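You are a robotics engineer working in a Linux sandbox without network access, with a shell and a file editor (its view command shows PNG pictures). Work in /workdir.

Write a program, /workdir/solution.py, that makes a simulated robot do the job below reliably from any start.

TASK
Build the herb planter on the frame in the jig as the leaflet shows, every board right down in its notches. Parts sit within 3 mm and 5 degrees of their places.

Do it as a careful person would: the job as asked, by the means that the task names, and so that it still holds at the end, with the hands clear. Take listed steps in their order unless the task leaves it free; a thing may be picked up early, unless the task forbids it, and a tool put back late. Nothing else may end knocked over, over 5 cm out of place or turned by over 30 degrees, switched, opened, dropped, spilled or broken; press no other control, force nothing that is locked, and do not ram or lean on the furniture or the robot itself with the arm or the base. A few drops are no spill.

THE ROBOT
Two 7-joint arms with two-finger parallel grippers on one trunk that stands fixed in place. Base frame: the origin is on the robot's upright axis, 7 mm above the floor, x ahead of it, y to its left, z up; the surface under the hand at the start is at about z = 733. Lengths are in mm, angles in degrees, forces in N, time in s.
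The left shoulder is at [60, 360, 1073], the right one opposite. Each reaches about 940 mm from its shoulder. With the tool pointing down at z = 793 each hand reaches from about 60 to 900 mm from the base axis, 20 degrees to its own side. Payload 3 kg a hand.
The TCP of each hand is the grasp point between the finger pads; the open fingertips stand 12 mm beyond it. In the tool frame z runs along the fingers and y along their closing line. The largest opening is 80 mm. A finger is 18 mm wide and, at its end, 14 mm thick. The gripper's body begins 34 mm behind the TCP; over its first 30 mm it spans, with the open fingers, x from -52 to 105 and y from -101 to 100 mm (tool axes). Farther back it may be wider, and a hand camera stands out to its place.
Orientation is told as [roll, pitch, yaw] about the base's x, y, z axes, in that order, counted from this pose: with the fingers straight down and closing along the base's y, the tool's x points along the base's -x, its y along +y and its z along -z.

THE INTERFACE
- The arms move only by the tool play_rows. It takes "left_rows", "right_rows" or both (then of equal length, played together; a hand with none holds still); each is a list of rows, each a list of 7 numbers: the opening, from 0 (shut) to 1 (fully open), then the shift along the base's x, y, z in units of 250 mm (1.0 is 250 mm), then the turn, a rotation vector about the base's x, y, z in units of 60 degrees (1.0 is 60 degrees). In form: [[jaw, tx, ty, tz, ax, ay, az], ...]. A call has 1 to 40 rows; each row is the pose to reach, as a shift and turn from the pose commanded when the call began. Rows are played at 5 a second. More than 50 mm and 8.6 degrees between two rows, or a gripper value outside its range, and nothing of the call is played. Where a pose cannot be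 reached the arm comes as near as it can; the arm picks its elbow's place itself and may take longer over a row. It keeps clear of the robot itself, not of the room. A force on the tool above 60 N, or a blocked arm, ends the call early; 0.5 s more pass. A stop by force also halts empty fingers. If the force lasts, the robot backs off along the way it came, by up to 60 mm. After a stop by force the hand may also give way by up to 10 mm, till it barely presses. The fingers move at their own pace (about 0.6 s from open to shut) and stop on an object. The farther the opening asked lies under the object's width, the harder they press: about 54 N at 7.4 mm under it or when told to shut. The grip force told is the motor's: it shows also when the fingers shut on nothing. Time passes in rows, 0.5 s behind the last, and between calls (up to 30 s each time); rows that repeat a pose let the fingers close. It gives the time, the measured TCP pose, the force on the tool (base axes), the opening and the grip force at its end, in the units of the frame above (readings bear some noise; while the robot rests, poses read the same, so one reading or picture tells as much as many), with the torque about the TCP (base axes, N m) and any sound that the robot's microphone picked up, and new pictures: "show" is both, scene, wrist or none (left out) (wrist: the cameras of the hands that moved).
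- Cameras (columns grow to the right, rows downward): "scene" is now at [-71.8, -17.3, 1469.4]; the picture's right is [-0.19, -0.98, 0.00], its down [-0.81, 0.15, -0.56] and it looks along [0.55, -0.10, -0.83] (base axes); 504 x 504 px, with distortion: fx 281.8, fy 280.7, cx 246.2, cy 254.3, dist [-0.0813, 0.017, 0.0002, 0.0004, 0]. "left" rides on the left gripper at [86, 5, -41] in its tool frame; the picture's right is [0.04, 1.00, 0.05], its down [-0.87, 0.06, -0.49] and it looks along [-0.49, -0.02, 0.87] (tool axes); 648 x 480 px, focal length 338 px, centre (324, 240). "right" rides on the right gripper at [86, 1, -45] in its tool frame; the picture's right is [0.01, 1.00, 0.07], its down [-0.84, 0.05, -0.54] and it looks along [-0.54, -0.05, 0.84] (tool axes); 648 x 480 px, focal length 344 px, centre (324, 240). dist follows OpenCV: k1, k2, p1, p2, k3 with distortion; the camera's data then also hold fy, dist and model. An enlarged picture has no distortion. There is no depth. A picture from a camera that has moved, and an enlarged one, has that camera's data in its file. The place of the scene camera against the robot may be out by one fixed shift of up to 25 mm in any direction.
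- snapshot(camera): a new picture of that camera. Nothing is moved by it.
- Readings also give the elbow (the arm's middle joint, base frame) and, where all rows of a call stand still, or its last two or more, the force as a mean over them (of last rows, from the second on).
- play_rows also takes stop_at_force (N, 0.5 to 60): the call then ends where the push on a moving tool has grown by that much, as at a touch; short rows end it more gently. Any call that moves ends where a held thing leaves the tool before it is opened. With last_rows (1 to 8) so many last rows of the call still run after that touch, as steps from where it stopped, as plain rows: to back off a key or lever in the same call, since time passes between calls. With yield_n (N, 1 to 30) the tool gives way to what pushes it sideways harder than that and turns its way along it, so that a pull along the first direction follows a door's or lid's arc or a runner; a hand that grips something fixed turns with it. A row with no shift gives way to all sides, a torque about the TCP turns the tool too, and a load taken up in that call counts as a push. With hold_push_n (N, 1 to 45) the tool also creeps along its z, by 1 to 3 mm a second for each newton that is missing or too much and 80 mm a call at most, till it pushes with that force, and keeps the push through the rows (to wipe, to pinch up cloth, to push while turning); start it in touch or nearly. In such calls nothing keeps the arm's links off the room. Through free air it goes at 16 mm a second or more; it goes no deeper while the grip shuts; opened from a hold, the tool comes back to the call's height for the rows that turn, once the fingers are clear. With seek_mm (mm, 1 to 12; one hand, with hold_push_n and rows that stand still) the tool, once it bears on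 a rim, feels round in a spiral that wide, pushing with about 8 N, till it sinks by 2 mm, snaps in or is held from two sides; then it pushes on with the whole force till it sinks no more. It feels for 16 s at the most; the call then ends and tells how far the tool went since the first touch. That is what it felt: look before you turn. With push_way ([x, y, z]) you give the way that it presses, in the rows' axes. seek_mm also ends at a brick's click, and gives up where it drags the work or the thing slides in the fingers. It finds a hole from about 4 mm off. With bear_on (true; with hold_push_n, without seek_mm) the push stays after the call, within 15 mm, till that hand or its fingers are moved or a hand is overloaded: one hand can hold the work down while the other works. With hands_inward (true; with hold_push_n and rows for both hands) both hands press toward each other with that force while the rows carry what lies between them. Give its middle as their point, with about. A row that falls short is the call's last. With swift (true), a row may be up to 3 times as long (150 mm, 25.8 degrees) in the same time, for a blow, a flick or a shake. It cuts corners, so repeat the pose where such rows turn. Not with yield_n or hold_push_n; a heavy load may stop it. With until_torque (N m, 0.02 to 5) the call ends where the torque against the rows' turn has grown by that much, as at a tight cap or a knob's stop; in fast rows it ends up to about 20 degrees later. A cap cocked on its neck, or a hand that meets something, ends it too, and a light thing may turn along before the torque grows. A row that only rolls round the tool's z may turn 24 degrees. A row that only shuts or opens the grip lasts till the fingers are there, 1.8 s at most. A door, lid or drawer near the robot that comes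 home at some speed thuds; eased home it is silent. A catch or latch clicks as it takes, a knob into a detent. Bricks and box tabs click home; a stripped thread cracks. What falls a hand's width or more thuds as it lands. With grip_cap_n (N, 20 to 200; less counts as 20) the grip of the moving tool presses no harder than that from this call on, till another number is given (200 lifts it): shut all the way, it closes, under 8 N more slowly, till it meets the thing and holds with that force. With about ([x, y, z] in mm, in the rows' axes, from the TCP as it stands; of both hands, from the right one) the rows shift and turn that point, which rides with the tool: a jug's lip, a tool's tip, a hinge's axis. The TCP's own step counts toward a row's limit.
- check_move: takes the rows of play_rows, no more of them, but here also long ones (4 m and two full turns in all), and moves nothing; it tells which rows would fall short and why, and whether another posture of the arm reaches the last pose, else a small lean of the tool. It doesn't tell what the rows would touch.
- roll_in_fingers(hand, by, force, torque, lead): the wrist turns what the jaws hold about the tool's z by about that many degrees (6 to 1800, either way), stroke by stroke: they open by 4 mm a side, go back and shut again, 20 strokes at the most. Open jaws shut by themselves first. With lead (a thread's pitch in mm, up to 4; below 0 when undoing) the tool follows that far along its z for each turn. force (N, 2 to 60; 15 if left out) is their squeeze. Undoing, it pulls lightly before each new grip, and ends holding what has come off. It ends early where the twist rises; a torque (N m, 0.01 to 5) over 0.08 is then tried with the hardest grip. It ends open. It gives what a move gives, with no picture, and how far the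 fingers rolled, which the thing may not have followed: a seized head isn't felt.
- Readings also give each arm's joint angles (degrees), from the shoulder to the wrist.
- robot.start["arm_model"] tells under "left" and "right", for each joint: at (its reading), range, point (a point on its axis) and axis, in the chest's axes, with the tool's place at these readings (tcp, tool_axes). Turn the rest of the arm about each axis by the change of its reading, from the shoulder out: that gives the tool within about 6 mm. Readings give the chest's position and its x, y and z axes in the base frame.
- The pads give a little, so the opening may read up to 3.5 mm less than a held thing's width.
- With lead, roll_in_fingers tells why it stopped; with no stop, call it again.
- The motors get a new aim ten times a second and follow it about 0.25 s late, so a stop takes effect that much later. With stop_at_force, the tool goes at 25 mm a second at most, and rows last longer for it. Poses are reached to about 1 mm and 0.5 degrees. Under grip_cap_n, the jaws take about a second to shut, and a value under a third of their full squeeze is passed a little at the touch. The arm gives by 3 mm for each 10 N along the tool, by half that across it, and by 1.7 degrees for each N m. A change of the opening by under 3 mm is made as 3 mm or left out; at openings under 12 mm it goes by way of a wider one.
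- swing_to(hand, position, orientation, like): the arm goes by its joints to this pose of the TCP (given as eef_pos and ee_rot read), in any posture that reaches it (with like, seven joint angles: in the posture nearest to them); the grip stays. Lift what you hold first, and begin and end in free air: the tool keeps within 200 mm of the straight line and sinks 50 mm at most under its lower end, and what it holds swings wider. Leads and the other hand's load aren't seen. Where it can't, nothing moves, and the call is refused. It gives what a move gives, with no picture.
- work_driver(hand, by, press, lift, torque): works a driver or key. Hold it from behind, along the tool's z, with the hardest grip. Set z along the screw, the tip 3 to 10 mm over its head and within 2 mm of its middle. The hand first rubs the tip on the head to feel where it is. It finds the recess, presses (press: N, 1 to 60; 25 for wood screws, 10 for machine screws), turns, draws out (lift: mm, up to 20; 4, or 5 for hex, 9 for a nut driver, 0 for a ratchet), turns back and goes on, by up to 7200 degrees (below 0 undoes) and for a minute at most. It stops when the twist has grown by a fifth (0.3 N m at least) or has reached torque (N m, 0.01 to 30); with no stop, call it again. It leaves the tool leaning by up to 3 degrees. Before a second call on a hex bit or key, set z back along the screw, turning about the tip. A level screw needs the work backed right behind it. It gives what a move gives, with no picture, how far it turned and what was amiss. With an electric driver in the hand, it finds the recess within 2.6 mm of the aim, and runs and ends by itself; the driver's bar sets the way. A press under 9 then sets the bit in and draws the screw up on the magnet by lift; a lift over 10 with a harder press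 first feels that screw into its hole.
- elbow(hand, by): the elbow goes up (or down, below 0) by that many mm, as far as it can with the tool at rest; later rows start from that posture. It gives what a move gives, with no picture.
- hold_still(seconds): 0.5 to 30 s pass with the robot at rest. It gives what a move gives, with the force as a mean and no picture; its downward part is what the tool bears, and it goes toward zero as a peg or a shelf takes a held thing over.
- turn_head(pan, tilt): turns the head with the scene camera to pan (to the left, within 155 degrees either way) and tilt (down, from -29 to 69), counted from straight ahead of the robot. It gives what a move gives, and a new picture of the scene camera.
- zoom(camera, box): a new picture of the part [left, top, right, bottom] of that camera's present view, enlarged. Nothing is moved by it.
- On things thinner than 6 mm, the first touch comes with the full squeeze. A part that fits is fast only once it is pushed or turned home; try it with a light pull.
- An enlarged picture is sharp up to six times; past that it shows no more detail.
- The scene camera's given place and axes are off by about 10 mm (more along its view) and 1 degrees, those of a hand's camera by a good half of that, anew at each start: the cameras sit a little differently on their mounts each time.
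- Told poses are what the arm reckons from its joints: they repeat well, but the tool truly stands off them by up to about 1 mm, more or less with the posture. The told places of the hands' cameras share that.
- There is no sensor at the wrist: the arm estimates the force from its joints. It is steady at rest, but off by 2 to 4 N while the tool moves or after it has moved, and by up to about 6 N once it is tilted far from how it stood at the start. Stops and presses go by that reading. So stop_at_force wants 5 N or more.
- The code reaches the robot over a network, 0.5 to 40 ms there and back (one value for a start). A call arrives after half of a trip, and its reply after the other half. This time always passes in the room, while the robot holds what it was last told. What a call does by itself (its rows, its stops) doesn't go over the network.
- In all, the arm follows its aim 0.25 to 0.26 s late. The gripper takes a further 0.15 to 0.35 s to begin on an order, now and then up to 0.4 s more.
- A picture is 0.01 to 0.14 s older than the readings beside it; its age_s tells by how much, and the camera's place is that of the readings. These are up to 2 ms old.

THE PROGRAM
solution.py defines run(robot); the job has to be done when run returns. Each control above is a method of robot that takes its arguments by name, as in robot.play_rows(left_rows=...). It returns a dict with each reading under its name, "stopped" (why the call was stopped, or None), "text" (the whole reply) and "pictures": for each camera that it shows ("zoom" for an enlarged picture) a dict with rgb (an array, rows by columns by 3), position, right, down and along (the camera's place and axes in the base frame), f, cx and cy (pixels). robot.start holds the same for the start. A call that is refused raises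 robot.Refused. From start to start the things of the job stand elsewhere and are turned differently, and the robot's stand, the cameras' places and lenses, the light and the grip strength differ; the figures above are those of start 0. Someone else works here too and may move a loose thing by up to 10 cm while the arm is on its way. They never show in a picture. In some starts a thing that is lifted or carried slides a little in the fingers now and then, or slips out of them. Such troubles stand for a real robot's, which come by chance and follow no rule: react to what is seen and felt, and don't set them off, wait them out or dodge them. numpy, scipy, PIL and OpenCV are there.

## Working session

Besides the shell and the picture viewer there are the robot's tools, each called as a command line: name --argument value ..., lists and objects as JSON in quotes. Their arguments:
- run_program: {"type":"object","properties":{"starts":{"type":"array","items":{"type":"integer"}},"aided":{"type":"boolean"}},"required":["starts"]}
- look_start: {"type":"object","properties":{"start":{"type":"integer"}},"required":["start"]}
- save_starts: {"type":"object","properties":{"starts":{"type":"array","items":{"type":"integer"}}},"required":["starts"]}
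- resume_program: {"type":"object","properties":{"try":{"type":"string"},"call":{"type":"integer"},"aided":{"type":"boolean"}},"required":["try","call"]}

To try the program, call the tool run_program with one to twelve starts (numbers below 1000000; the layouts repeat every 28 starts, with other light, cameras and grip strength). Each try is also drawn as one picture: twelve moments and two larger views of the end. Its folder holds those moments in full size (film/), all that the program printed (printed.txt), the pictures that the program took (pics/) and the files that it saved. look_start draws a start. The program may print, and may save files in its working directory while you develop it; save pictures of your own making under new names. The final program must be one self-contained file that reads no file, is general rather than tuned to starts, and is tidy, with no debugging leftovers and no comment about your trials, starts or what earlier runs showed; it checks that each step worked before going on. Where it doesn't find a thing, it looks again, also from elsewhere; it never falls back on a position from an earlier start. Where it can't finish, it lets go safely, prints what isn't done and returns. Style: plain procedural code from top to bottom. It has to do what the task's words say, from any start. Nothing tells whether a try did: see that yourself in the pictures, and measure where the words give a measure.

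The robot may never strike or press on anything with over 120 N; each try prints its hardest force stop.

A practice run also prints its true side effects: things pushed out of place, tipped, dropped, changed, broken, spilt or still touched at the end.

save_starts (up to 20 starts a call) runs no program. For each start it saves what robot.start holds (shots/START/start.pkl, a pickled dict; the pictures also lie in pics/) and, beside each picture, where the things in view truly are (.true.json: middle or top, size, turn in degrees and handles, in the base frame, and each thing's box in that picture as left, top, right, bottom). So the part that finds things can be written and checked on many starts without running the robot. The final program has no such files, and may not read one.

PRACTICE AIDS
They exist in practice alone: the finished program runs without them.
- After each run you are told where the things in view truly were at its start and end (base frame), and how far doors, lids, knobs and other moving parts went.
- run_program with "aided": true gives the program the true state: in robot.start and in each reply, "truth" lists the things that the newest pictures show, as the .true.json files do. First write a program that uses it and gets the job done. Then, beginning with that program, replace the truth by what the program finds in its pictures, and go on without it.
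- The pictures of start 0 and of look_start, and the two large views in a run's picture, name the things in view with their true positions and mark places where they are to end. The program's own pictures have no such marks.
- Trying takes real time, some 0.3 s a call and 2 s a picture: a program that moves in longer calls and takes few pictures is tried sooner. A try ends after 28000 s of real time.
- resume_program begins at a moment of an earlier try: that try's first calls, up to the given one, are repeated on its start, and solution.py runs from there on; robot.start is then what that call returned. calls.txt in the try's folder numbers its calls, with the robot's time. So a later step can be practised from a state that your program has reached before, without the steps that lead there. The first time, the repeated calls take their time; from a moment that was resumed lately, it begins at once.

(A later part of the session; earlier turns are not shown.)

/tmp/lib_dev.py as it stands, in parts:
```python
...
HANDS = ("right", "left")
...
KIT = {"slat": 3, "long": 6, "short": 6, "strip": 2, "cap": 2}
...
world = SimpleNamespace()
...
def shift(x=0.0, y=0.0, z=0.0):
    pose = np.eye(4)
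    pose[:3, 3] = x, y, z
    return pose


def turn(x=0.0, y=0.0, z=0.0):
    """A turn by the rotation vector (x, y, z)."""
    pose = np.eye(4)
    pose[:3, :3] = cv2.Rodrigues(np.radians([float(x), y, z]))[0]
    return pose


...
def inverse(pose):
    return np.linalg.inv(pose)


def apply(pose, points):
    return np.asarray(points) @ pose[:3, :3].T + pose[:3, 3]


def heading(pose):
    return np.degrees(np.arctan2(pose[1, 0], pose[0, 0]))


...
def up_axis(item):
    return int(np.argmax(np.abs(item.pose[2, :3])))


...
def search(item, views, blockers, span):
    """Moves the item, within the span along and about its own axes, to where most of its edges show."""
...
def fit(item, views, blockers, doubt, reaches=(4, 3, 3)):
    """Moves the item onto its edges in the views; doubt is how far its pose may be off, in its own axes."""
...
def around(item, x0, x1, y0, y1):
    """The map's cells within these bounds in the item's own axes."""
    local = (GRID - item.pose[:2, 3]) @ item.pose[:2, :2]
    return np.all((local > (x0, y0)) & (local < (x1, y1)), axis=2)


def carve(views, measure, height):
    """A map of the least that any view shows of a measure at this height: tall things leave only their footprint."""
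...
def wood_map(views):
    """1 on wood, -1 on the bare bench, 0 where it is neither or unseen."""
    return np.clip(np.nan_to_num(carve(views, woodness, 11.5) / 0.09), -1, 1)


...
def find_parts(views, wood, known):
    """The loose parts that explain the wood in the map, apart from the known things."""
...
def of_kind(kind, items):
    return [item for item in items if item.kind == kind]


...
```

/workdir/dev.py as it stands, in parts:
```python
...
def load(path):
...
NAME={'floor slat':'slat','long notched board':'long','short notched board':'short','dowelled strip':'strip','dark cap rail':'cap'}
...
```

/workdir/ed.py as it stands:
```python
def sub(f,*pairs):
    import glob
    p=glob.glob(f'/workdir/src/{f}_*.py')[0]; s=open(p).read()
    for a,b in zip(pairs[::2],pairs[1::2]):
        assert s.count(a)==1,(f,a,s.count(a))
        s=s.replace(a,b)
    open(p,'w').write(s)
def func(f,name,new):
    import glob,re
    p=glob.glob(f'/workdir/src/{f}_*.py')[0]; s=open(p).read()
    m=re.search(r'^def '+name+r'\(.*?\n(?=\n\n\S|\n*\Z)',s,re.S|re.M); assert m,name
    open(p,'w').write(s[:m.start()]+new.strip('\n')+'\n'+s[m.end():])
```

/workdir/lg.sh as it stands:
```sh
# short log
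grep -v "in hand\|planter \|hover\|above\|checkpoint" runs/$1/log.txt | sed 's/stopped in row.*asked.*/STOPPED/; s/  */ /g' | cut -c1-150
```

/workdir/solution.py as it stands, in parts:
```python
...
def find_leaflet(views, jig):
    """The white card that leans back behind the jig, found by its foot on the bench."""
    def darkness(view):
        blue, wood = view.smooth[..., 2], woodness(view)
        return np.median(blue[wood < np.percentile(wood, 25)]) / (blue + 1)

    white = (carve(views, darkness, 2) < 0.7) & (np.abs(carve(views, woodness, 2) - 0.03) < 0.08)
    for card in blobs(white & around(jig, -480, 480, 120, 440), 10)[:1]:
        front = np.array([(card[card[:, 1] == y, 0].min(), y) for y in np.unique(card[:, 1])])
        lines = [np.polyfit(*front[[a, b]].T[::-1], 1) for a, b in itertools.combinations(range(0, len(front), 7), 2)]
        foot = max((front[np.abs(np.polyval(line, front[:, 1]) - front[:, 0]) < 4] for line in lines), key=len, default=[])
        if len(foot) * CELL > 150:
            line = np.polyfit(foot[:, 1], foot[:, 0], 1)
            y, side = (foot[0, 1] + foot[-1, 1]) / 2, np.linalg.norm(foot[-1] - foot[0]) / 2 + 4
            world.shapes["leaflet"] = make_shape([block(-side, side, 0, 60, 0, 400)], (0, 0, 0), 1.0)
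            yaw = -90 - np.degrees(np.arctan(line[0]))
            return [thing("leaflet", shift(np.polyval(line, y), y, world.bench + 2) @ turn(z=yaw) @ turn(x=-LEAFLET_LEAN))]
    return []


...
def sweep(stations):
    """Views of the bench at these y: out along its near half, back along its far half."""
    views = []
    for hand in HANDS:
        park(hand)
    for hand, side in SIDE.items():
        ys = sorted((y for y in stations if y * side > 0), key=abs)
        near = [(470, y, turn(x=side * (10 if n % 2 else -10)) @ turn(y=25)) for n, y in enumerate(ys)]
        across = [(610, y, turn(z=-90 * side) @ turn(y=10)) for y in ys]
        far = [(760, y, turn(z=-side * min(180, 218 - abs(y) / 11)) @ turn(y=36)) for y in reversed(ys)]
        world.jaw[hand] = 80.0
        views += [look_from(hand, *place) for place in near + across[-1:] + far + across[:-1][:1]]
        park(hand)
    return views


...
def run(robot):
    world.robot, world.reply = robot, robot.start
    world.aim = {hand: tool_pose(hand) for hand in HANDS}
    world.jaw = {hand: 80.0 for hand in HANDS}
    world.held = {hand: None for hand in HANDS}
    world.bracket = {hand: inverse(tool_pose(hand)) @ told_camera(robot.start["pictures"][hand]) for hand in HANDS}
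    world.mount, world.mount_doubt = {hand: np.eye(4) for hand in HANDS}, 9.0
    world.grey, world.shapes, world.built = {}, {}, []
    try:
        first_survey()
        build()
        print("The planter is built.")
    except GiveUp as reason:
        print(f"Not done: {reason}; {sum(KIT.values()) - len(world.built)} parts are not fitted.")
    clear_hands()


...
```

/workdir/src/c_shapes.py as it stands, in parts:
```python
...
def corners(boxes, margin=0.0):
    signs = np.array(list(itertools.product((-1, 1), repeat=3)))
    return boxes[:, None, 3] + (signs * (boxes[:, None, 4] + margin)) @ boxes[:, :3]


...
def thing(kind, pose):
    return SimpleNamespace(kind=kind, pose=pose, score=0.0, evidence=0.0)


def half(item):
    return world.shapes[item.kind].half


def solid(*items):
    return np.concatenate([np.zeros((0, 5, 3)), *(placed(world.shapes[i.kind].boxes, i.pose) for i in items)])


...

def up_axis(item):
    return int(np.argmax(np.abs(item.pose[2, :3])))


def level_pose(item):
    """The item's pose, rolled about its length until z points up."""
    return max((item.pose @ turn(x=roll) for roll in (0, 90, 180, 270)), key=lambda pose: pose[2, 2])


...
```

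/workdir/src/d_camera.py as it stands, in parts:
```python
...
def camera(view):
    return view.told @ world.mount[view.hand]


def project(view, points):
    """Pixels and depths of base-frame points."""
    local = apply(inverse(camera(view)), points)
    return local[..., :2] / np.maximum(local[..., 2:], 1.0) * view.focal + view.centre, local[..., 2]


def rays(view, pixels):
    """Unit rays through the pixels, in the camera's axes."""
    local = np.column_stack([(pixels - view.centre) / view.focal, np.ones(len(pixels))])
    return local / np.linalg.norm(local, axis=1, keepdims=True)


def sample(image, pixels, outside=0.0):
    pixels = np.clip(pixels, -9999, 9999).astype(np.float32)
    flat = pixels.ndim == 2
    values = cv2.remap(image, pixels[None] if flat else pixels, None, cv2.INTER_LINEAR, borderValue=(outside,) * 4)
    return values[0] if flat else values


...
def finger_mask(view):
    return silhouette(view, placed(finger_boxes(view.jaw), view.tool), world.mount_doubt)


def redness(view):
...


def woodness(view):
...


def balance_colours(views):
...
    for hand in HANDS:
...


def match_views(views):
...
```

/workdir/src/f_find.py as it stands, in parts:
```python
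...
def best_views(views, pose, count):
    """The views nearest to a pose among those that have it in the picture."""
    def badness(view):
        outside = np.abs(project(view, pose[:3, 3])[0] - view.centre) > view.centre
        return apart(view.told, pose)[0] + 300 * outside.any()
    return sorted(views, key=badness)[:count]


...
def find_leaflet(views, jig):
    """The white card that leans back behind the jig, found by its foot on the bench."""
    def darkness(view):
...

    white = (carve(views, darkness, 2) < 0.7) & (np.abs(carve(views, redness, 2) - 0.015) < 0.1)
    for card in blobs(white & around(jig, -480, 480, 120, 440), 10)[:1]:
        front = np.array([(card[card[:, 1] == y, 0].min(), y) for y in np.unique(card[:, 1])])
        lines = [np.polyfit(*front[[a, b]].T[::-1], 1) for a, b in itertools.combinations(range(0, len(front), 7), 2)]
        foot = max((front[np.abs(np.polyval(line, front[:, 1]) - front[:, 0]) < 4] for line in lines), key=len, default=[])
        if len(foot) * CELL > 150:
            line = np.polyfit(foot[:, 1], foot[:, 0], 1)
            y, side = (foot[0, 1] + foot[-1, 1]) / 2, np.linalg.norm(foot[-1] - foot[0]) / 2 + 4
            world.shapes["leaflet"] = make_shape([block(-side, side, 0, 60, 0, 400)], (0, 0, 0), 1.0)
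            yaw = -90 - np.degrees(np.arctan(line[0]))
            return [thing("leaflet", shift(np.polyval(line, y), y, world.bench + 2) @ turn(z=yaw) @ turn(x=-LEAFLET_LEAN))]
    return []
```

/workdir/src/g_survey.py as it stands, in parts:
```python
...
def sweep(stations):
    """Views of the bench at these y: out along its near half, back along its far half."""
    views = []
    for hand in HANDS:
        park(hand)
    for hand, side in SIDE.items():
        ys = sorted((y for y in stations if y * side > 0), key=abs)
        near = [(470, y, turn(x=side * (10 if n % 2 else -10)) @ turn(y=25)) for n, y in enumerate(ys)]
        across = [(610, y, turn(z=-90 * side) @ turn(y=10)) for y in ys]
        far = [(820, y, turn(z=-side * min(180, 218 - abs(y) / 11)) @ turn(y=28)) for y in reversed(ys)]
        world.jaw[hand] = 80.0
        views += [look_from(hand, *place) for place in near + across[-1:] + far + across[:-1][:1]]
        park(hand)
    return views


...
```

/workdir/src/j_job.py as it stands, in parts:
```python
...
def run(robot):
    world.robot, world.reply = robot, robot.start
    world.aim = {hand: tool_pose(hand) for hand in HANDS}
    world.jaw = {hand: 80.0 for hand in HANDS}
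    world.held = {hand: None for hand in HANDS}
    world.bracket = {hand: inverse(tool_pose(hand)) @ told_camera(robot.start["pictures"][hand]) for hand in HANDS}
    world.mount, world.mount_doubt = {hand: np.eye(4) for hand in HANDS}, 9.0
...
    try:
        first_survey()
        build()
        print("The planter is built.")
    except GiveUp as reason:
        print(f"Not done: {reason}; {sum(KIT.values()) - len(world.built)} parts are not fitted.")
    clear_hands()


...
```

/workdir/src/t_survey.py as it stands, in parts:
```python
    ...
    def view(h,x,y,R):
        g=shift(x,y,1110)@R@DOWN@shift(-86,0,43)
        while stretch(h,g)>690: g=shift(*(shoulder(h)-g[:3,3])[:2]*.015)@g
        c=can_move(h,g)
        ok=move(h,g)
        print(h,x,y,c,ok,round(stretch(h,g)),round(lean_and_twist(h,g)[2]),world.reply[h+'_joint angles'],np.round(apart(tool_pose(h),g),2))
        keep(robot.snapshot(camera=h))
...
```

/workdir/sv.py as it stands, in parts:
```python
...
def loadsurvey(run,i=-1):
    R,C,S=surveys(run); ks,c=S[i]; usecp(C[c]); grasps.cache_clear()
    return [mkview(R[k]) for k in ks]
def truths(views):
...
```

View /tmp/v.png

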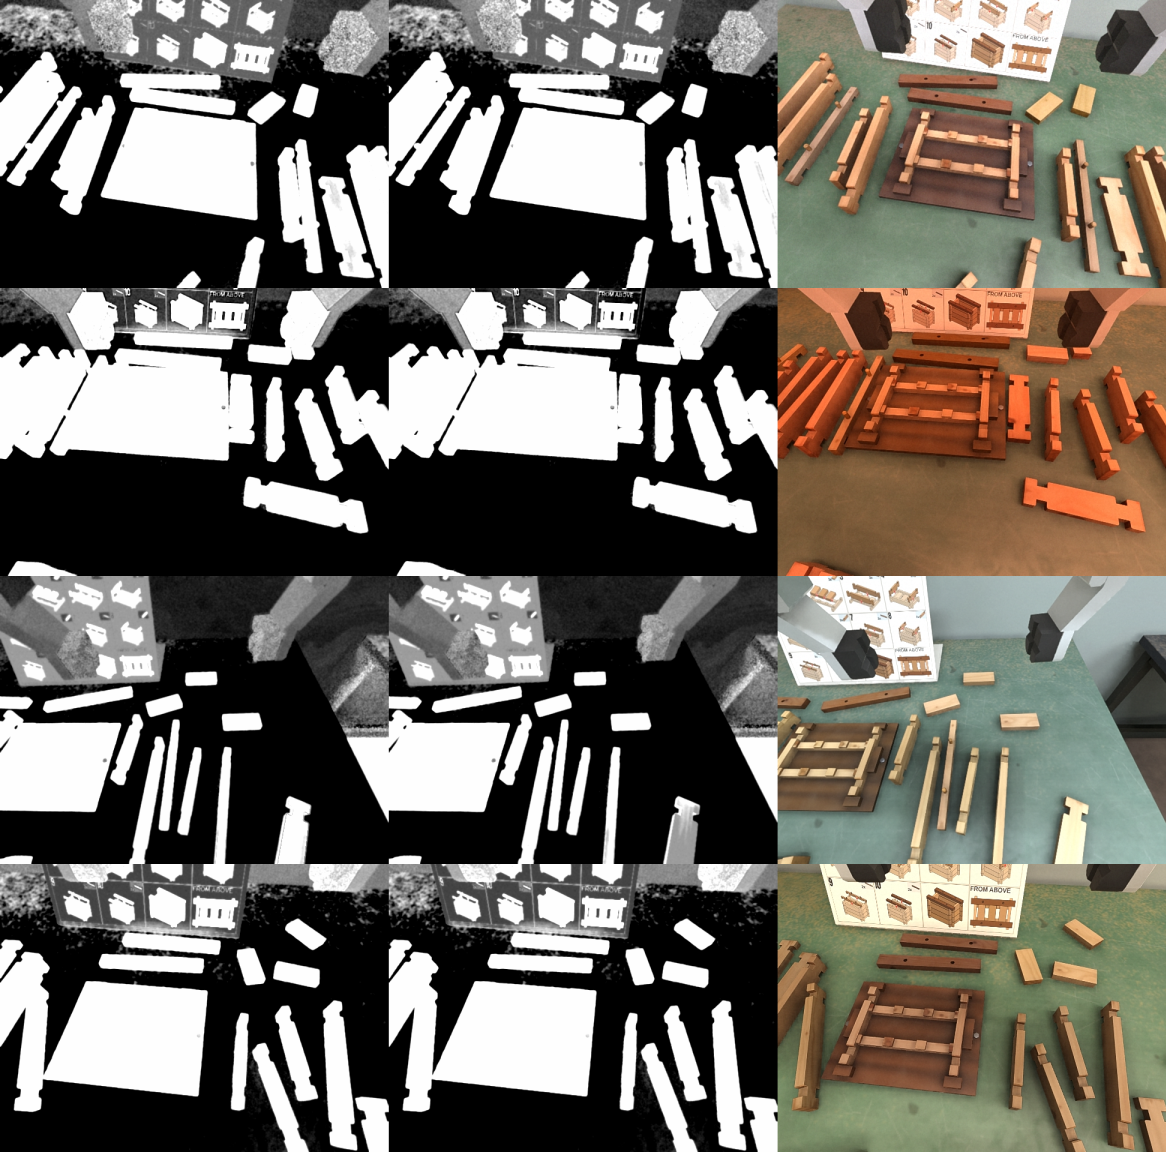

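```bash
cd /workdir && cp -r src src_bak2 && cat > e1.py <<'EOF'
from ed import *
func('d','redness','''
def redness(view):
    """Above zero on wood, about zero on white and grey, below zero on the green bench."""
    return np.log((view.smooth[..., 0] + 4) / (view.smooth[..., 1] + 4)) - world.grey[view.hand]
''')
func('d','woodness','''
def woodness(view):
    """The redness, with overexposed places counted as wood."""
    return np.where(view.smooth[..., 0] > 248, np.float32(0.15), redness(view))
''')
func('d','balance_colours','''
def balance_colours(views):
    """Allows for each camera's colour cast, going by the bench, which is the least red thing in sight."""
    for hand in HANDS:
        world.grey[hand] += np.median([np.percentile(redness(view), 25) for view in views if view.hand == hand]) + 0.15
''')
sub('f','''        blue, wood = view.smooth[..., 2], woodness(view)
        return np.median(blue[wood < np.percentile(wood, 25)]) / (blue + 1)''','''        blue, red = view.smooth[..., 2], redness(view)
        return np.median(blue[red < np.percentile(red, 25)]) / (blue + 1)''',
'(np.abs(carve(views, woodness, 2) - 0.03) < 0.08)','(np.abs(carve(views, redness, 2) - 0.015) < 0.1)')
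sub('j','world.grey, world.shapes, world.built = {}, {}, []','''world.grey = {hand: 0.0 for hand in HANDS}
    world.shapes, world.built = {}, []''')
sub('g','far = [(760, y, turn(z=-side * min(180, 218 - abs(y) / 11)) @ turn(y=36))','far = [(820, y, turn(z=-side * min(180, 218 - abs(y) / 11)) @ turn(y=28))')
EOF
python e1.py; bash lg.sh 017_start10 | head -60
```

```text
 46 67.8 SWING [-20.2, 12.6, 10.4, 124.7, 2.9, 6.9, -186.8]
 47 71.4 loose [3, 6, 6, 2, 2] [0.7 0.71 0.72]
 47 71.4 PICK right slat 2 [ 773.44 -262.11 740.14] grip [-0. 0. 14.18] jaw 55.06 cost 5.09 True
 49 91.3 confirm slat [-0.67 -0.38 -0. 0. -0. 0.09] 0.74 False
 51 94.9 feel [ 0.13 0.79 -0.12 0.09 0.21 0.08] [0.1, -0.1, 1.3] None
 52 96.7 grip 37.7 39.06 48.9 [0.3, -0.1, 1.2]
 59 105.3 feel [ 0.34 1.06 3.57 -0.01 -0.14 -0.08] [-1.4, -0.2, 6.4] None
 64 109.8 SEATED slat 0 [-0.91 -0.28 0.02] [-0.05 -0.01 -0.03] 0.82
 64 109.8 PICK right slat 2 [ 819.67 -121.98 740.14] grip [-0. 1.09 10.38] jaw 55.06 cost 10.17 False
 67 114.7 confirm slat [-0.13 -0.62 0. 0. 0. 0.02] 0.71 False
 69 118.4 feel [ 0.16 -0.2 -0.18 -0.13 0.06 -0.2 ] [-1.3, -0.1, 1.8] None
 70 120.2 grip 38.4 39.06 48.7 [-1.3, 0.0, 1.9]
 72 121.5 SET DOWN [440.03 10.56 750.73]
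 77 131.7 feel [ 0.67 0.44 1.87 0.2 -0.02 0.15] [-1.6, 0.5, 5.3] None
 79 133.7 PICK left slat 2 [441.26 9.94 740.14] grip [-0.37 -0. 8.13] jaw 55.06 cost 3.61 True
 84 143.3 confirm slat [ 0.92 0.82 0. 0. -0. -0.15] 0.64 False
 86 147.0 feel [ 0.08 -0.25 0.79 0.11 -0.19 -0.14] [0.8, 0.9, -0.5] None
 87 148.6 grip 38.2 39.06 48.3 [0.6, 0.7, -0.6]
 95 157.2 feel [ 0.68 -0.43 3.41 0.13 -0.61 -0.21] [0.8, 0.2, 4.8] None
 100 161.6 SEATED slat 1 [0.57 0.35 0. ] [-0.1 -0.08 -0.02] 0.77
 100 161.6 PICK right slat 2 [ 903.59 -216.1 740.14] grip [32.59 -0. 21.48] jaw 55.06 cost 9.9 False
 104 170.7 confirm slat [-0.08 -0.34 0. -0. -0. 0.31] 0.74 False
 106 174.3 feel [ 0.02 0.03 -0.08 -0.05 -0.08 -0.11] [-1.8, -0.4, 2.5] None
 107 176.1 grip 38.2 39.06 48.2 [-1.7, -0.5, 2.6]
 109 177.4 SET DOWN [ 456.82 -410.41 749.35]
 113 187.6 feel [ 0.58 -0.29 1.75 0.03 0.6 0.19] [0.2, 1.1, 4.1] None
 115 190.2 PICK right slat 2 [ 420.1 -414.25 740.14] grip [-1.16 0. 9.2 ] jaw 55.06 cost 7.87 False
 117 191.6 confirm slat [-0.55 -0.04 0. 0. -0. -0.11] 0.76 False
 119 195.2 feel [-0.39 -0.1 -0.48 -0.08 -0.11 -0.18] [-0.9, 0.8, 0.6] None
 120 197.0 grip 38.2 39.06 49.1 [-0.8, 0.8, 0.8]
 122 198.3 SET DOWN [ 420.82 -413.55 748.49]
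 124 202.8 feel [ 0.58 0.35 2.11 0.14 -0.43 -0.05] [-0.3, 0.8, 6.1] None
 126 204.8 PICK right slat 2 [ 419.41 -413.68 740.14] grip [-1.16 0. 9.2 ] jaw 55.06 cost 7.87 False
 128 206.0 confirm slat [ 0.62 0.02 0. 0. -0. 0.12] 0.74 False
 130 209.7 feel [ 0.22 0.27 0.32 0.01 -0.1 0.2 ] [0.1, 1.1, 1.8] None
 131 211.0 grip 38.2 39.06 49.7 [0.0, 1.1, 1.8]
 133 212.3 SET DOWN [ 421.86 -413.5 749.15]
 135 216.7 feel [ 0.64 0.1 2.35 0.16 -0.4 0.03] [-0.4, 1.0, 7.0] None
 137 218.8 PICK right slat 2 [ 420.26 -413.73 740.14] grip [-1.16 0. 9.2 ] jaw 55.06 cost 7.87 False
 139 220.0 confirm slat [-0.54 -0.06 0. 0. -0. -0.02] 0.72 False
 141 223.6 feel [ 0.04 -0.4 -0.18 -0. 0. 0.17] [0.0, 0.7, 1.0] None
 142 225.4 grip 38.2 39.06 48.9 [-0.1, 0.6, 0.8]
 144 226.7 SET DOWN [ 421.37 -413.53 748.93]
 146 231.3 feel [ 0.83 0.13 2.57 0.14 -0.01 0.04] [0.2, 1.1, 1.0] STOPPED
 148 233.7 PICK right slat 2 [ 419.45 -413.59 740.14] grip [-1.16 0. 9.2 ] jaw 55.06 cost 7.87 False
 150 234.9 confirm slat [-0.31 -0.21 0. 0. -0. 0.03] 0.75 False
 152 238.6 feel [ 0.72 0.21 0.42 -0. 0. 0.2 ] [0.3, 1.2, 1.3] None
 153 240.4 grip 38.2 39.06 49.0 [0.3, 1.3, 1.1]
 155 241.7 SET DOWN [ 422.42 -413.43 749.12]
 157 246.2 feel [ 1.08 0.23 2.38 0.13 -0.09 0.18] [-0.5, 1.2, 1.9] STOPPED
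 159 248.7 PICK right slat 2 [ 420.72 -413.61 740.14] grip [-1.16 0. 9.2 ] jaw 55.06 cost 7.87 False
 161 249.9 confirm slat [-0.69 0.23 0. 0. 0. 0.22] 0.74 False
 163 253.5 feel [-0.07 0.27 -0.48 -0. -0. -0.23] [1.0, 0.4, 0.8] None
 164 255.3 grip 38.2 39.06 48.9 [0.9, 0.5, 0.6]
 166 256.6 SET DOWN [ 421.08 -413.54 748.8 ]
 168 261.1 feel [ 0.82 -0.06 2.2 0.15 -0.37 -0.22] [2.0, 0.4, 6.4] None
 170 263.6 PICK right slat 2 [ 419.82 -414.19 740.14] grip [-1.16 0. 9.2 ] jaw 55.06 cost 7.87 False
 172 264.8 confirm slat [ 0.19 0.35 0. 0. -0. 0.09] 0.76 False
 174 268.5 feel [ 0.45 0.26 0.42 -0.02 0.2 -0.2 ] [0.9, 1.0, 0.5] None
 175 270.3 grip 38.2 39.06 49.0 [0.9, 1.0, 0.6]
```

```bash
cd /workdir && cat > t19.py <<'EOF'
# on-bench fits in the drop scenes against truth
from sv import *
for run in sys.argv[1:]:
    V=loadsurvey(run); world.grey={h:0. for h in HANDS}; balance_colours(V); T=truths(V); t0=time.time()
    wood = np.where(around(world.jig, -660, 660, -395, 420), wood_map(V), 0)
    P=sorted(find_parts(V,wood,world.fixed+world.built),key=lambda p:p.score)
    pickle.dump(P,open(f'/tmp/{run}.pkl','wb'))
    med=np.median([p.score for p in P])
    print('==',run,'built',len(world.built),'found',len(P),'need',19-len(world.built),'median %.2f'%med,'t %.0f'%(time.time()-t0),len(V),len(T))
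    o=[]
    for p in P:
        d=min([np.linalg.norm(np.subtract(t['centre'],p.pose[:3,3])) for t in T if NAME[t['name']]==p.kind],default=999)
        if d>(9 if p.kind=='strip' else 2.5) or p.score<.88*med: o.append(f"{p.kind}{up_axis(p)} {p.score:.2f} d{d:.0f}")
    print('  fits:',' | '.join(o))
    for t in T:
        d=min([np.linalg.norm(np.subtract(t['centre'],p.pose[:3,3])) for p in P+world.built if NAME[t['name']]==p.kind],default=999)
        if d>(9 if 'strip' in t['name'] else 2.5): print('  miss',NAME[t['name']],np.round(t['centre']),'h %.0f'%(t['centre'][2]-world.bench),{k:v for k,v in t.items() if k not in('name','centre','box','box_px')} if run==sys.argv[1] else '')
EOF
(python t19.py 017_start{10,11,12,13,14} > /tmp/a.txt 2>&1 &  python t19.py 017_start{15,16,19,29} > /tmp/b.txt 2>&1; wait); cat /tmp/a.txt /tmp/b.txt
```

```text
== 017_start10 built 2 found 15 need 17 median 0.76 t 22 18 16
  fits: long2 0.58 d1 | cap2 0.81 d999 | strip2 0.81 d163 | cap2 0.82 d999
  miss long [549. 277. 790.] h 58 {'size': [234.0, 14.0, 38.0], 'yaw': -175.0, 'tilt': 0, 'foot_top_z': [771.0, 809.0]}
  miss long [653. -10. 765.] h 33 {'size': [234.0, 14.0, 38.0], 'yaw': 176.0, 'tilt': 100, 'foot_top_z': [744.0, 785.0]}
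== 017_start11 built 7 found 11 need 12 median 0.81 t 19 18 16
  fits: cap2 0.79 d999 | cap2 0.80 d999 | strip2 0.81 d501
  miss short [ 626. -355.  753.] h 11 
== 017_start12 built 1 found 18 need 18 median 0.73 t 28 18 16
  fits: slat2 0.62 d1 | cap2 0.70 d999 | strip1 0.75 d138 | cap2 0.76 d999
== 017_start13 built 0 found 17 need 19 median 0.83 t 24 18 16
  fits: strip2 0.85 d312 | cap2 0.86 d999
  miss long [758. -39. 767.] h 33 
== 017_start14 built 2 found 15 need 17 median 0.84 t 10 18 16
  fits: strip2 0.63 d210 | short2 0.69 d1 | cap2 0.85 d999 | cap2 0.86 d999
  miss long [ 531. -359.  779.] h 45 
  miss strip [ 668. -230.  786.] h 52 
== 017_start15 built 2 found 16 need 17 median 0.78 t 25 20 17
  fits: cap2 0.72 d999 | cap2 0.84 d999
  miss strip [ 695. -178.  778.] h 30 {'size': [258.0, 15.0, 37.0], 'yaw': 12.0, 'tilt': 90, 'foot_top_z': [770.0, 786.0]}
== 017_start16 built 5 found 14 need 14 median 0.81 t 23 18 16
  fits: strip2 0.81 d499 | cap2 0.81 d999 | cap2 0.84 d999
== 017_start19 built 2 found 15 need 17 median 0.81 t 27 20 16
  fits: cap2 0.75 d999 | cap2 0.81 d999
  miss short [718. 158. 759.] h 27 
== 017_start29 built 9 found 10 need 10 median 0.80 t 18 18 16
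  fits: short2 0.70 d1 | short2 0.70 d1 | strip1 0.76 d981 | cap2 0.82 d999 | cap2 0.83 d999
```

```bash
cd /workdir && cat > e2.py <<'EOF'
from ed import *
func('c','up_axis','''
def up_axis(item):
    return 1 if abs(item.pose[2, 1]) > abs(item.pose[2, 2]) else 2
''')
open('src/c_shapes.py','a').write('''

def laid_flat(part):
    """The part as it would lie on the bench below it."""
    level = level_pose(part)
    foot = shift(*level[:2, 3], world.bench + half(part)[up_axis(part)]) @ turn(z=heading(level))
    return thing(part.kind, foot @ inverse(level) @ part.pose)


def lies_flat(part):
    return np.abs(corners(solid(part)) - corners(solid(laid_flat(part)))).max() < 2.5
''')
open('src/f_find.py','a').write('''

# ---------------------------------------------------------------- finding parts that lean or lie on other things

def stray_edges(view, known):
    """The straight edges of wood in the view that none of the known things explains, as pairs of rays."""
    detector, wood = cv2.createLineSegmentDetector(), woodness(view)
    images = view.rgb[..., 0], np.uint8(np.clip(128 + 300 * wood, 0, 255))
    ends = np.concatenate([detector.detect(np.ascontiguousarray(image))[0] for image in images]).reshape(-1, 2, 2)
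    ends = ends[np.linalg.norm(ends[:, 1] - ends[:, 0], axis=1) > 22]
    stray = cv2.dilate(np.uint8(wood > 0.06), np.ones((7, 7))) * ~finger_mask(view)
    for item in known:
        pixels, depth = project(view, apply(item.pose, world.shapes[item.kind].edges))
        cv2.polylines(stray, list(pixels[depth.min(axis=1) > 30].round().astype(np.int32)), False, 0, 2)
    along = np.linspace(0, 1, 12)[:, None]
    ends = ends[sample(stray, ends[:, :1] * (1 - along) + ends[:, 1:] * along).mean(axis=1) > 0.4]
    return rays(view, ends.reshape(-1, 2)).reshape(-1, 2, 3) @ camera(view)[:3, :3].T


def stray_lines(views, known):
    """Lines in space, as their two ends, on which stray edges of several views agree; the surest first."""
    edges = [stray_edges(view, known) for view in views]
    owner = np.repeat(np.arange(len(views)), [len(pairs) for pairs in edges])
    edges, eyes = np.concatenate(edges), np.array([camera(view)[:3, 3] for view in views])[owner]
    ahead, along = edges.mean(axis=1), (edges[:, 1] - edges[:, 0]) / 2
    normals = np.cross(ahead, along) / np.linalg.norm(np.cross(ahead, along), axis=1, keepdims=True)
    axes = np.stack([normals, *(v / np.sum(v ** 2, axis=1, keepdims=True) for v in (along, ahead))], axis=1)

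    def cover(lines, numbers):
        """The share of each line that the edge with this number lies over."""
        off, aside, depth = np.einsum("nij,nkj->ink", axes[numbers], lines - eyes[numbers, None])
        share = np.ptp(np.clip(aside / depth, -1, 1), axis=1) / (np.ptp(aside / depth, axis=1) + 1e-9)
        return share * np.all(np.abs(off) < depth / 300, axis=1)

    a, b = np.nonzero((owner[:, None] != owner) & (np.abs(normals @ normals.T) < 0.97))
    reach = np.sum((eyes[b] - eyes[a]) * normals[b], axis=1)[:, None] / np.einsum("nkj,nj->nk", edges[a], normals[b])
    lines = eyes[a, None] + reach[..., None] * edges[a]
    local = apply(inverse(world.jig.pose), lines)
    lines = lines[np.all((local > (-660, -395, -3)) & (local < (660, 330, 230)), axis=(1, 2)) & (cover(lines, b) > 0.6)]
    line, edge = np.nonzero(np.all(np.abs(lines @ normals.T - np.sum(eyes * normals, axis=1)) < 2, axis=1))
    shares, lengths = cover(lines[line], edge), np.linalg.norm(lines[:, 1] - lines[:, 0], axis=1)
    while len(lines):
        votes = np.zeros((len(lines), len(views)))
        np.maximum.at(votes, (line, owner[edge]), shares)
        support = (votes.sum(axis=1) - 2) * np.sqrt(lengths)
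        if support.max() < 6:
            return
        yield lines[np.argmax(support)]
        world.sup=support.max() #DBG
        shares[np.isin(edge, edge[(line == np.argmax(support)) & (shares > 0)])] = 0


def part_along(line, kind, views, blockers):
    """The best fit of such a part with one of its long edges on the line."""
    length, across, height = world.shapes[kind].half
    way = line[1] - line[0]
    on_line = (shift(*line.mean(axis=0)) @ turn(z=np.degrees(np.arctan2(way[1], way[0])))
               @ turn(y=-np.degrees(np.arctan2(way[2], np.hypot(*way[:2])))))
    views, play_room = best_views(views, on_line, 7), max(length - np.linalg.norm(way) / 2, 0)
    guesses = [thing(kind, on_line @ turn(x=roll) @ shift(0, side * across, face * height))
               for roll in range(0, 360, 12) for side in (-1, 1) for face in ((-1, 1) if kind == "strip" else (1,))]
    guesses = [fit(guess, views, blockers, [0.1] * 6, reaches=(5,)) for guess in guesses
               if guess.pose[2, 3] > world.bench + 4]
    guesses = [thing(kind, guess.pose @ shift(along)) for guess in sorted(guesses, key=lambda guess: -guess.evidence)[:3]
               for along in np.linspace(-play_room, play_room, int(play_room / 12) + 2)]
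    guesses = [fit(search(guess, views, blockers, [14, 0, 0, 0, 0, 0]), views, blockers, [5] * 6, reaches=(6, 4, 3, 3))
               for guess in guesses]
    return max(guesses, key=lambda guess: guess.evidence)
''')
EOF
python e2.py; cat > t20.py <<'EOF'
from sv import *
for run in sys.argv[1:]:
    V=loadsurvey(run); world.grey={h:0. for h in HANDS}; balance_colours(V); T=truths(V); t0=time.time()
    P=pickle.load(open(f'/tmp/{run}.pkl','rb'))
    known=world.fixed+world.built+P
    miss=[k for k in KIT if len(of_kind(k,known))<KIT[k]]
    print('==',run,miss,[len(stray_edges(v,known)) for v in V],time.time()-t0)
    L=list(itertools.islice(((l,getattr(world,'sup',0)) for l in stray_lines(V,known)),30)); print(len(L),time.time()-t0)
    for i,(l,_) in enumerate(L[:12]):
        o=''
        for k in miss:
            t1=time.time(); g=part_along(l,k,V,solid(*known))
            d=min([np.linalg.norm(np.subtract(t['centre'],g.pose[:3,3])) for t in T if NAME[t['name']]==k],default=999)
            o+=f' | {k} {g.score:.2f} ev{g.evidence:.0f} d{d:.1f} t{time.time()-t1:.1f}'
        print('  ',l.mean(axis=0).round(),'len %.0f'%np.linalg.norm(l[1]-l[0]),'sup %.0f'%(L[i+1][1] if i+1<len(L) else 0),o)
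EOF
(python t20.py 017_start{10,11,13} > /tmp/a.txt 2>&1 &  python t20.py 017_start{14,15,19} > /tmp/b.txt 2>&1; wait); cat /tmp/a.txt /tmp/b.txt
```

```text
== 017_start10 ['long'] [24, 37, 17, 56, 49, 66, 68, 61, 21, 39, 35, 25, 45, 18, 48, 104, 111, 30] 0.5574455261230469
30 2.1639628410339355
   [654.   9. 773.] len 166 sup 140  | long 0.76 ev273 d1.7 t1.1
   [652. -29. 765.] len 167 sup 108  | long 0.74 ev264 d1.8 t1.2
   [536.  -1. 757.] len 40 sup 52  | long 0.23 ev-126 d136.9 t1.7
   [551. 270. 808.] len 164 sup 47  | long 0.78 ev249 d0.7 t0.9
   [694.  13. 772.] len 88 sup 41  | long 0.27 ev-113 d32.4 t1.5
   [599. 289. 810.] len 64 sup 40  | long 0.73 ev232 d0.8 t1.6
   [770. -19. 780.] len 35 sup 40  | long 0.17 ev-142 d149.5 t1.6
   [985.  29. 780.] len 48 sup 32  | long 0.65 ev24 d361.5 t0.8
   [972. -73. 753.] len 58 sup 31  | long 0.40 ev-11 d333.9 t0.9
   [599. 284. 762.] len 67 sup 31  | long 0.25 ev-75 d32.4 t1.1
   [970.  31. 755.] len 40 sup 31  | long 0.44 ev-1 d356.9 t0.9
   [985.  32. 775.] len 33 sup 27  | long 0.36 ev-4 d354.0 t0.7
== 017_start11 ['short'] [16, 11, 15, 20, 17, 48, 42, 94, 92, 86, 61, 23, 20, 13, 26, 3, 13, 20] 0.41716980934143066
30 1.2224726676940918
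   [ 621. -375.  754.] len 88 sup 62  | short 0.75 ev206 d0.2 t0.7
   [ 629. -338.  763.] len 86 sup 33  | short 0.74 ev207 d0.3 t0.7
   [ 700. -374.  759.] len 37 sup 30  | short 0.27 ev-79 d48.7 t0.8
   [ 947. -336.  769.] len 43 sup 29  | short 0.54 ev17 d298.5 t0.6
   [ 550. -336.  754.] len 37 sup 24  | short 0.21 ev-138 d94.0 t0.9
   [ 915. -449.  763.] len 64 sup 24  | short 0.64 ev65 d292.2 t0.5
   [ 942. -454.  810.] len 66 sup 23  | short 0.00 ev-4 d308.5 t0.4
   [ 950. -338.  776.] len 41 sup 22  | short 0.51 ev16 d294.4 t0.6
   [ 964. -343.  796.] len 57 sup 21  | short 0.63 ev26 d301.3 t0.5
   [ 760. -241.  756.] len 48 sup 20  | short 0.54 ev15 d93.0 t0.6
   [ 968. -314.  792.] len 41 sup 19  | short 0.54 ev20 d319.9 t0.6
   [ 967. -339.  800.] len 39 sup 18  | short 0.53 ev12 d310.4 t0.5
== 017_start13 ['long', 'cap'] [31, 21, 26, 33, 58, 45, 63, 104, 113, 59, 35, 17, 22, 37, 20, 62, 114, 65] 0.5264534950256348
30 1.9309649467468262
   [761. -21. 773.] len 159 sup 100  | long 0.83 ev334 d1.3 t1.0 | cap 0.43 ev-12 d999.0 t0.7
   [752. -57. 774.] len 147 sup 81  | long 0.83 ev334 d1.3 t1.1 | cap 0.33 ev-61 d999.0 t0.8
   [ 661. -125.  767.] len 66 sup 60  | long 0.33 ev-58 d95.6 t1.2 | cap 0.69 ev117 d999.0 t1.0
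   [698. -96. 774.] len 78 sup 52  | long 0.40 ev-33 d71.1 t1.2 | cap 0.67 ev122 d999.0 t0.9
   [ 707. -227.  749.] len 78 sup 44  | long 0.20 ev-139 d202.6 t1.1 | cap 0.26 ev-65 d999.0 t0.9
   [615. -95. 754.] len 66 sup 36  | long 0.56 ev19 d133.2 t1.0 | cap 0.61 ev44 d999.0 t0.8
   [691.  20. 778.] len 40 sup 36  | long 0.31 ev-96 d93.3 t1.6 | cap 0.42 ev-17 d999.0 t1.1
   [649. -25. 788.] len 34 sup 33  | long 0.28 ev-121 d124.7 t1.4 | cap 0.32 ev-59 d999.0 t1.1
   [ 921. -202.  755.] len 70 sup 31  | long 0.44 ev-2 d214.8 t0.9 | cap 0.66 ev75 d999.0 t0.7
   [ 925. -222.  767.] len 54 sup 29  | long 0.55 ev20 d207.7 t0.8 | cap 0.63 ev28 d999.0 t0.9
   [781. -23. 755.] len 72 sup 27  | long 0.83 ev335 d1.3 t1.4 | cap 0.31 ev-56 d999.0 t1.1
   [926. -81. 760.] len 39 sup 25  | long 0.55 ev19 d198.3 t1.0 | cap 0.53 ev18 d999.0 t0.8
== 017_start14 ['long', 'strip'] [21, 23, 31, 30, 27, 58, 21, 59, 77, 97, 108, 26, 38, 7, 35, 23, 61, 53] 0.5878937244415283
30 2.1132850646972656
   [ 672. -224.  787.] len 101 sup 75  | long 0.54 ev87 d189.4 t1.5 | strip 0.84 ev237 d7.6 t1.5
   [ 546. -347.  784.] len 165 sup 67  | long 0.85 ev250 d1.1 t1.0 | strip 0.63 ev92 d177.9 t1.0
   [ 665. -236.  788.] len 93 sup 62  | long 0.54 ev88 d189.4 t1.5 | strip 0.84 ev237 d7.6 t1.4
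   [ 593. -186.  787.] len 55 sup 36  | long 0.54 ev81 d189.2 t1.5 | strip 0.82 ev229 d7.3 t1.3
   [ 517. -371.  785.] len 164 sup 35  | long 0.84 ev322 d0.9 t0.9 | strip 0.61 ev91 d197.4 t1.0
   [ 538. -335.  773.] len 140 sup 35  | long 0.84 ev261 d1.0 t0.9 | strip 0.61 ev79 d177.8 t0.9
   [ 745. -275.  787.] len 52 sup 34  | long 0.54 ev86 d189.4 t1.5 | strip 0.84 ev236 d7.6 t1.5
   [ 959. -254.  749.] len 61 sup 33  | long 0.52 ev15 d434.7 t0.9 | strip 0.57 ev63 d288.5 t1.0
   [ 954. -157.  756.] len 37 sup 27  | long 0.52 ev25 d403.0 t0.9 | strip 0.49 ev15 d309.2 t1.1
   [ 970. -160.  781.] len 47 sup 26  | long 0.48 ev7 d425.6 t0.7 | strip 0.51 ev9 d336.1 t0.8
   [ 965. -214.  774.] len 62 sup 26  | long 0.37 ev-26 d475.9 t0.9 | strip 0.64 ev27 d344.6 t1.0
   [615. 255. 746.] len 121 sup 26  | long 0.87 ev298 d0.4 t0.8 | strip 0.73 ev111 d492.1 t0.8
== 017_start15 ['strip'] [13, 20, 26, 28, 49, 58, 36, 49, 49, 59, 69, 29, 41, 22, 22, 35, 12, 37, 81, 63] 0.565826416015625
30 1.9630563259124756
   [ 694. -176.  785.] len 256 sup 152  | strip 0.75 ev177 d8.1 t0.9
   [ 691. -198.  786.] len 168 sup 73  | strip 0.74 ev177 d8.1 t1.3
   [ 694. -146.  788.] len 94 sup 58  | strip 0.32 ev-72 d22.5 t1.5
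   [ 969. -264.  772.] len 86 sup 35  | strip 0.45 ev0 d286.8 t1.1
   [ 608. -192.  776.] len 40 sup 31  | strip 0.73 ev188 d8.1 t1.8
   [ 695. -104.  770.] len 46 sup 26  | strip 0.07 ev-66 d102.0 t1.4
   [ 690. -199.  771.] len 48 sup 26  | strip 0.74 ev177 d8.2 t1.7
   [706.  19. 747.] len 82 sup 24  | strip 0.28 ev-65 d193.6 t1.0
   [ 390. -501.  753.] len 150 sup 22  | strip 0.75 ev49 d282.5 t0.6
   [821. -62. 748.] len 96 sup 22  | strip 0.49 ev13 d135.5 t0.8
   [696. -82. 789.] len 41 sup 19  | strip 0.15 ev-75 d155.4 t1.5
   [727. 121. 778.] len 44 sup 19  | strip 0.22 ev-77 d300.1 t1.4
== 017_start19 ['short', 'strip'] [30, 19, 25, 31, 40, 32, 46, 29, 81, 94, 105, 50, 15, 13, 22, 50, 25, 55, 95, 34] 0.5764822959899902
30 2.058631420135498
   [696. -71. 780.] len 230 sup 105  | short 0.40 ev-30 d221.3 t0.8 | strip 0.76 ev145 d352.5 t1.0
   [714. 164. 776.] len 88 sup 51  | short 0.76 ev298 d1.1 t1.1 | strip 0.46 ev5 d99.9 t1.5
   [ 723. -113.  782.] len 76 sup 51  | short 0.33 ev-81 d275.7 t1.0 | strip 0.79 ev170 d352.6 t1.4
   [718. 151. 777.] len 87 sup 46  | short 0.76 ev299 d1.1 t1.0 | strip 0.45 ev-3 d99.9 t1.4
   [650. -61. 780.] len 77 sup 46  | short 0.37 ev-71 d195.2 t1.1 | strip 0.76 ev145 d352.5 t1.5
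   [ 982. -237.  792.] len 82 sup 31  | short 0.58 ev24 d454.6 t0.7 | strip 0.40 ev-9 d505.1 t1.1
   [ 953. -234.  753.] len 61 sup 29  | short 0.54 ev38 d444.6 t0.7 | strip 0.57 ev59 d490.9 t1.3
   [718. 167. 742.] len 83 sup 27  | short 0.75 ev287 d1.1 t0.9 | strip 0.32 ev-77 d98.2 t1.3
   [678. -51. 773.] len 25 sup 26  | short 0.34 ev-61 d231.0 t1.3 | strip 0.39 ev-45 d340.0 t1.6
   [ 968. -125.  755.] len 38 sup 25  | short 0.49 ev11 d381.7 t0.6 | strip 0.56 ev13 d407.3 t1.0
   [772.  52. 731.] len 81 sup 24  | short 0.32 ev-108 d119.3 t0.8 | strip 0.80 ev133 d233.1 t0.9
   [ 978. -221.  783.] len 37 sup 24  | short 0.47 ev8 d453.3 t0.7 | strip 0.37 ev-5 d453.6 t1.0
```

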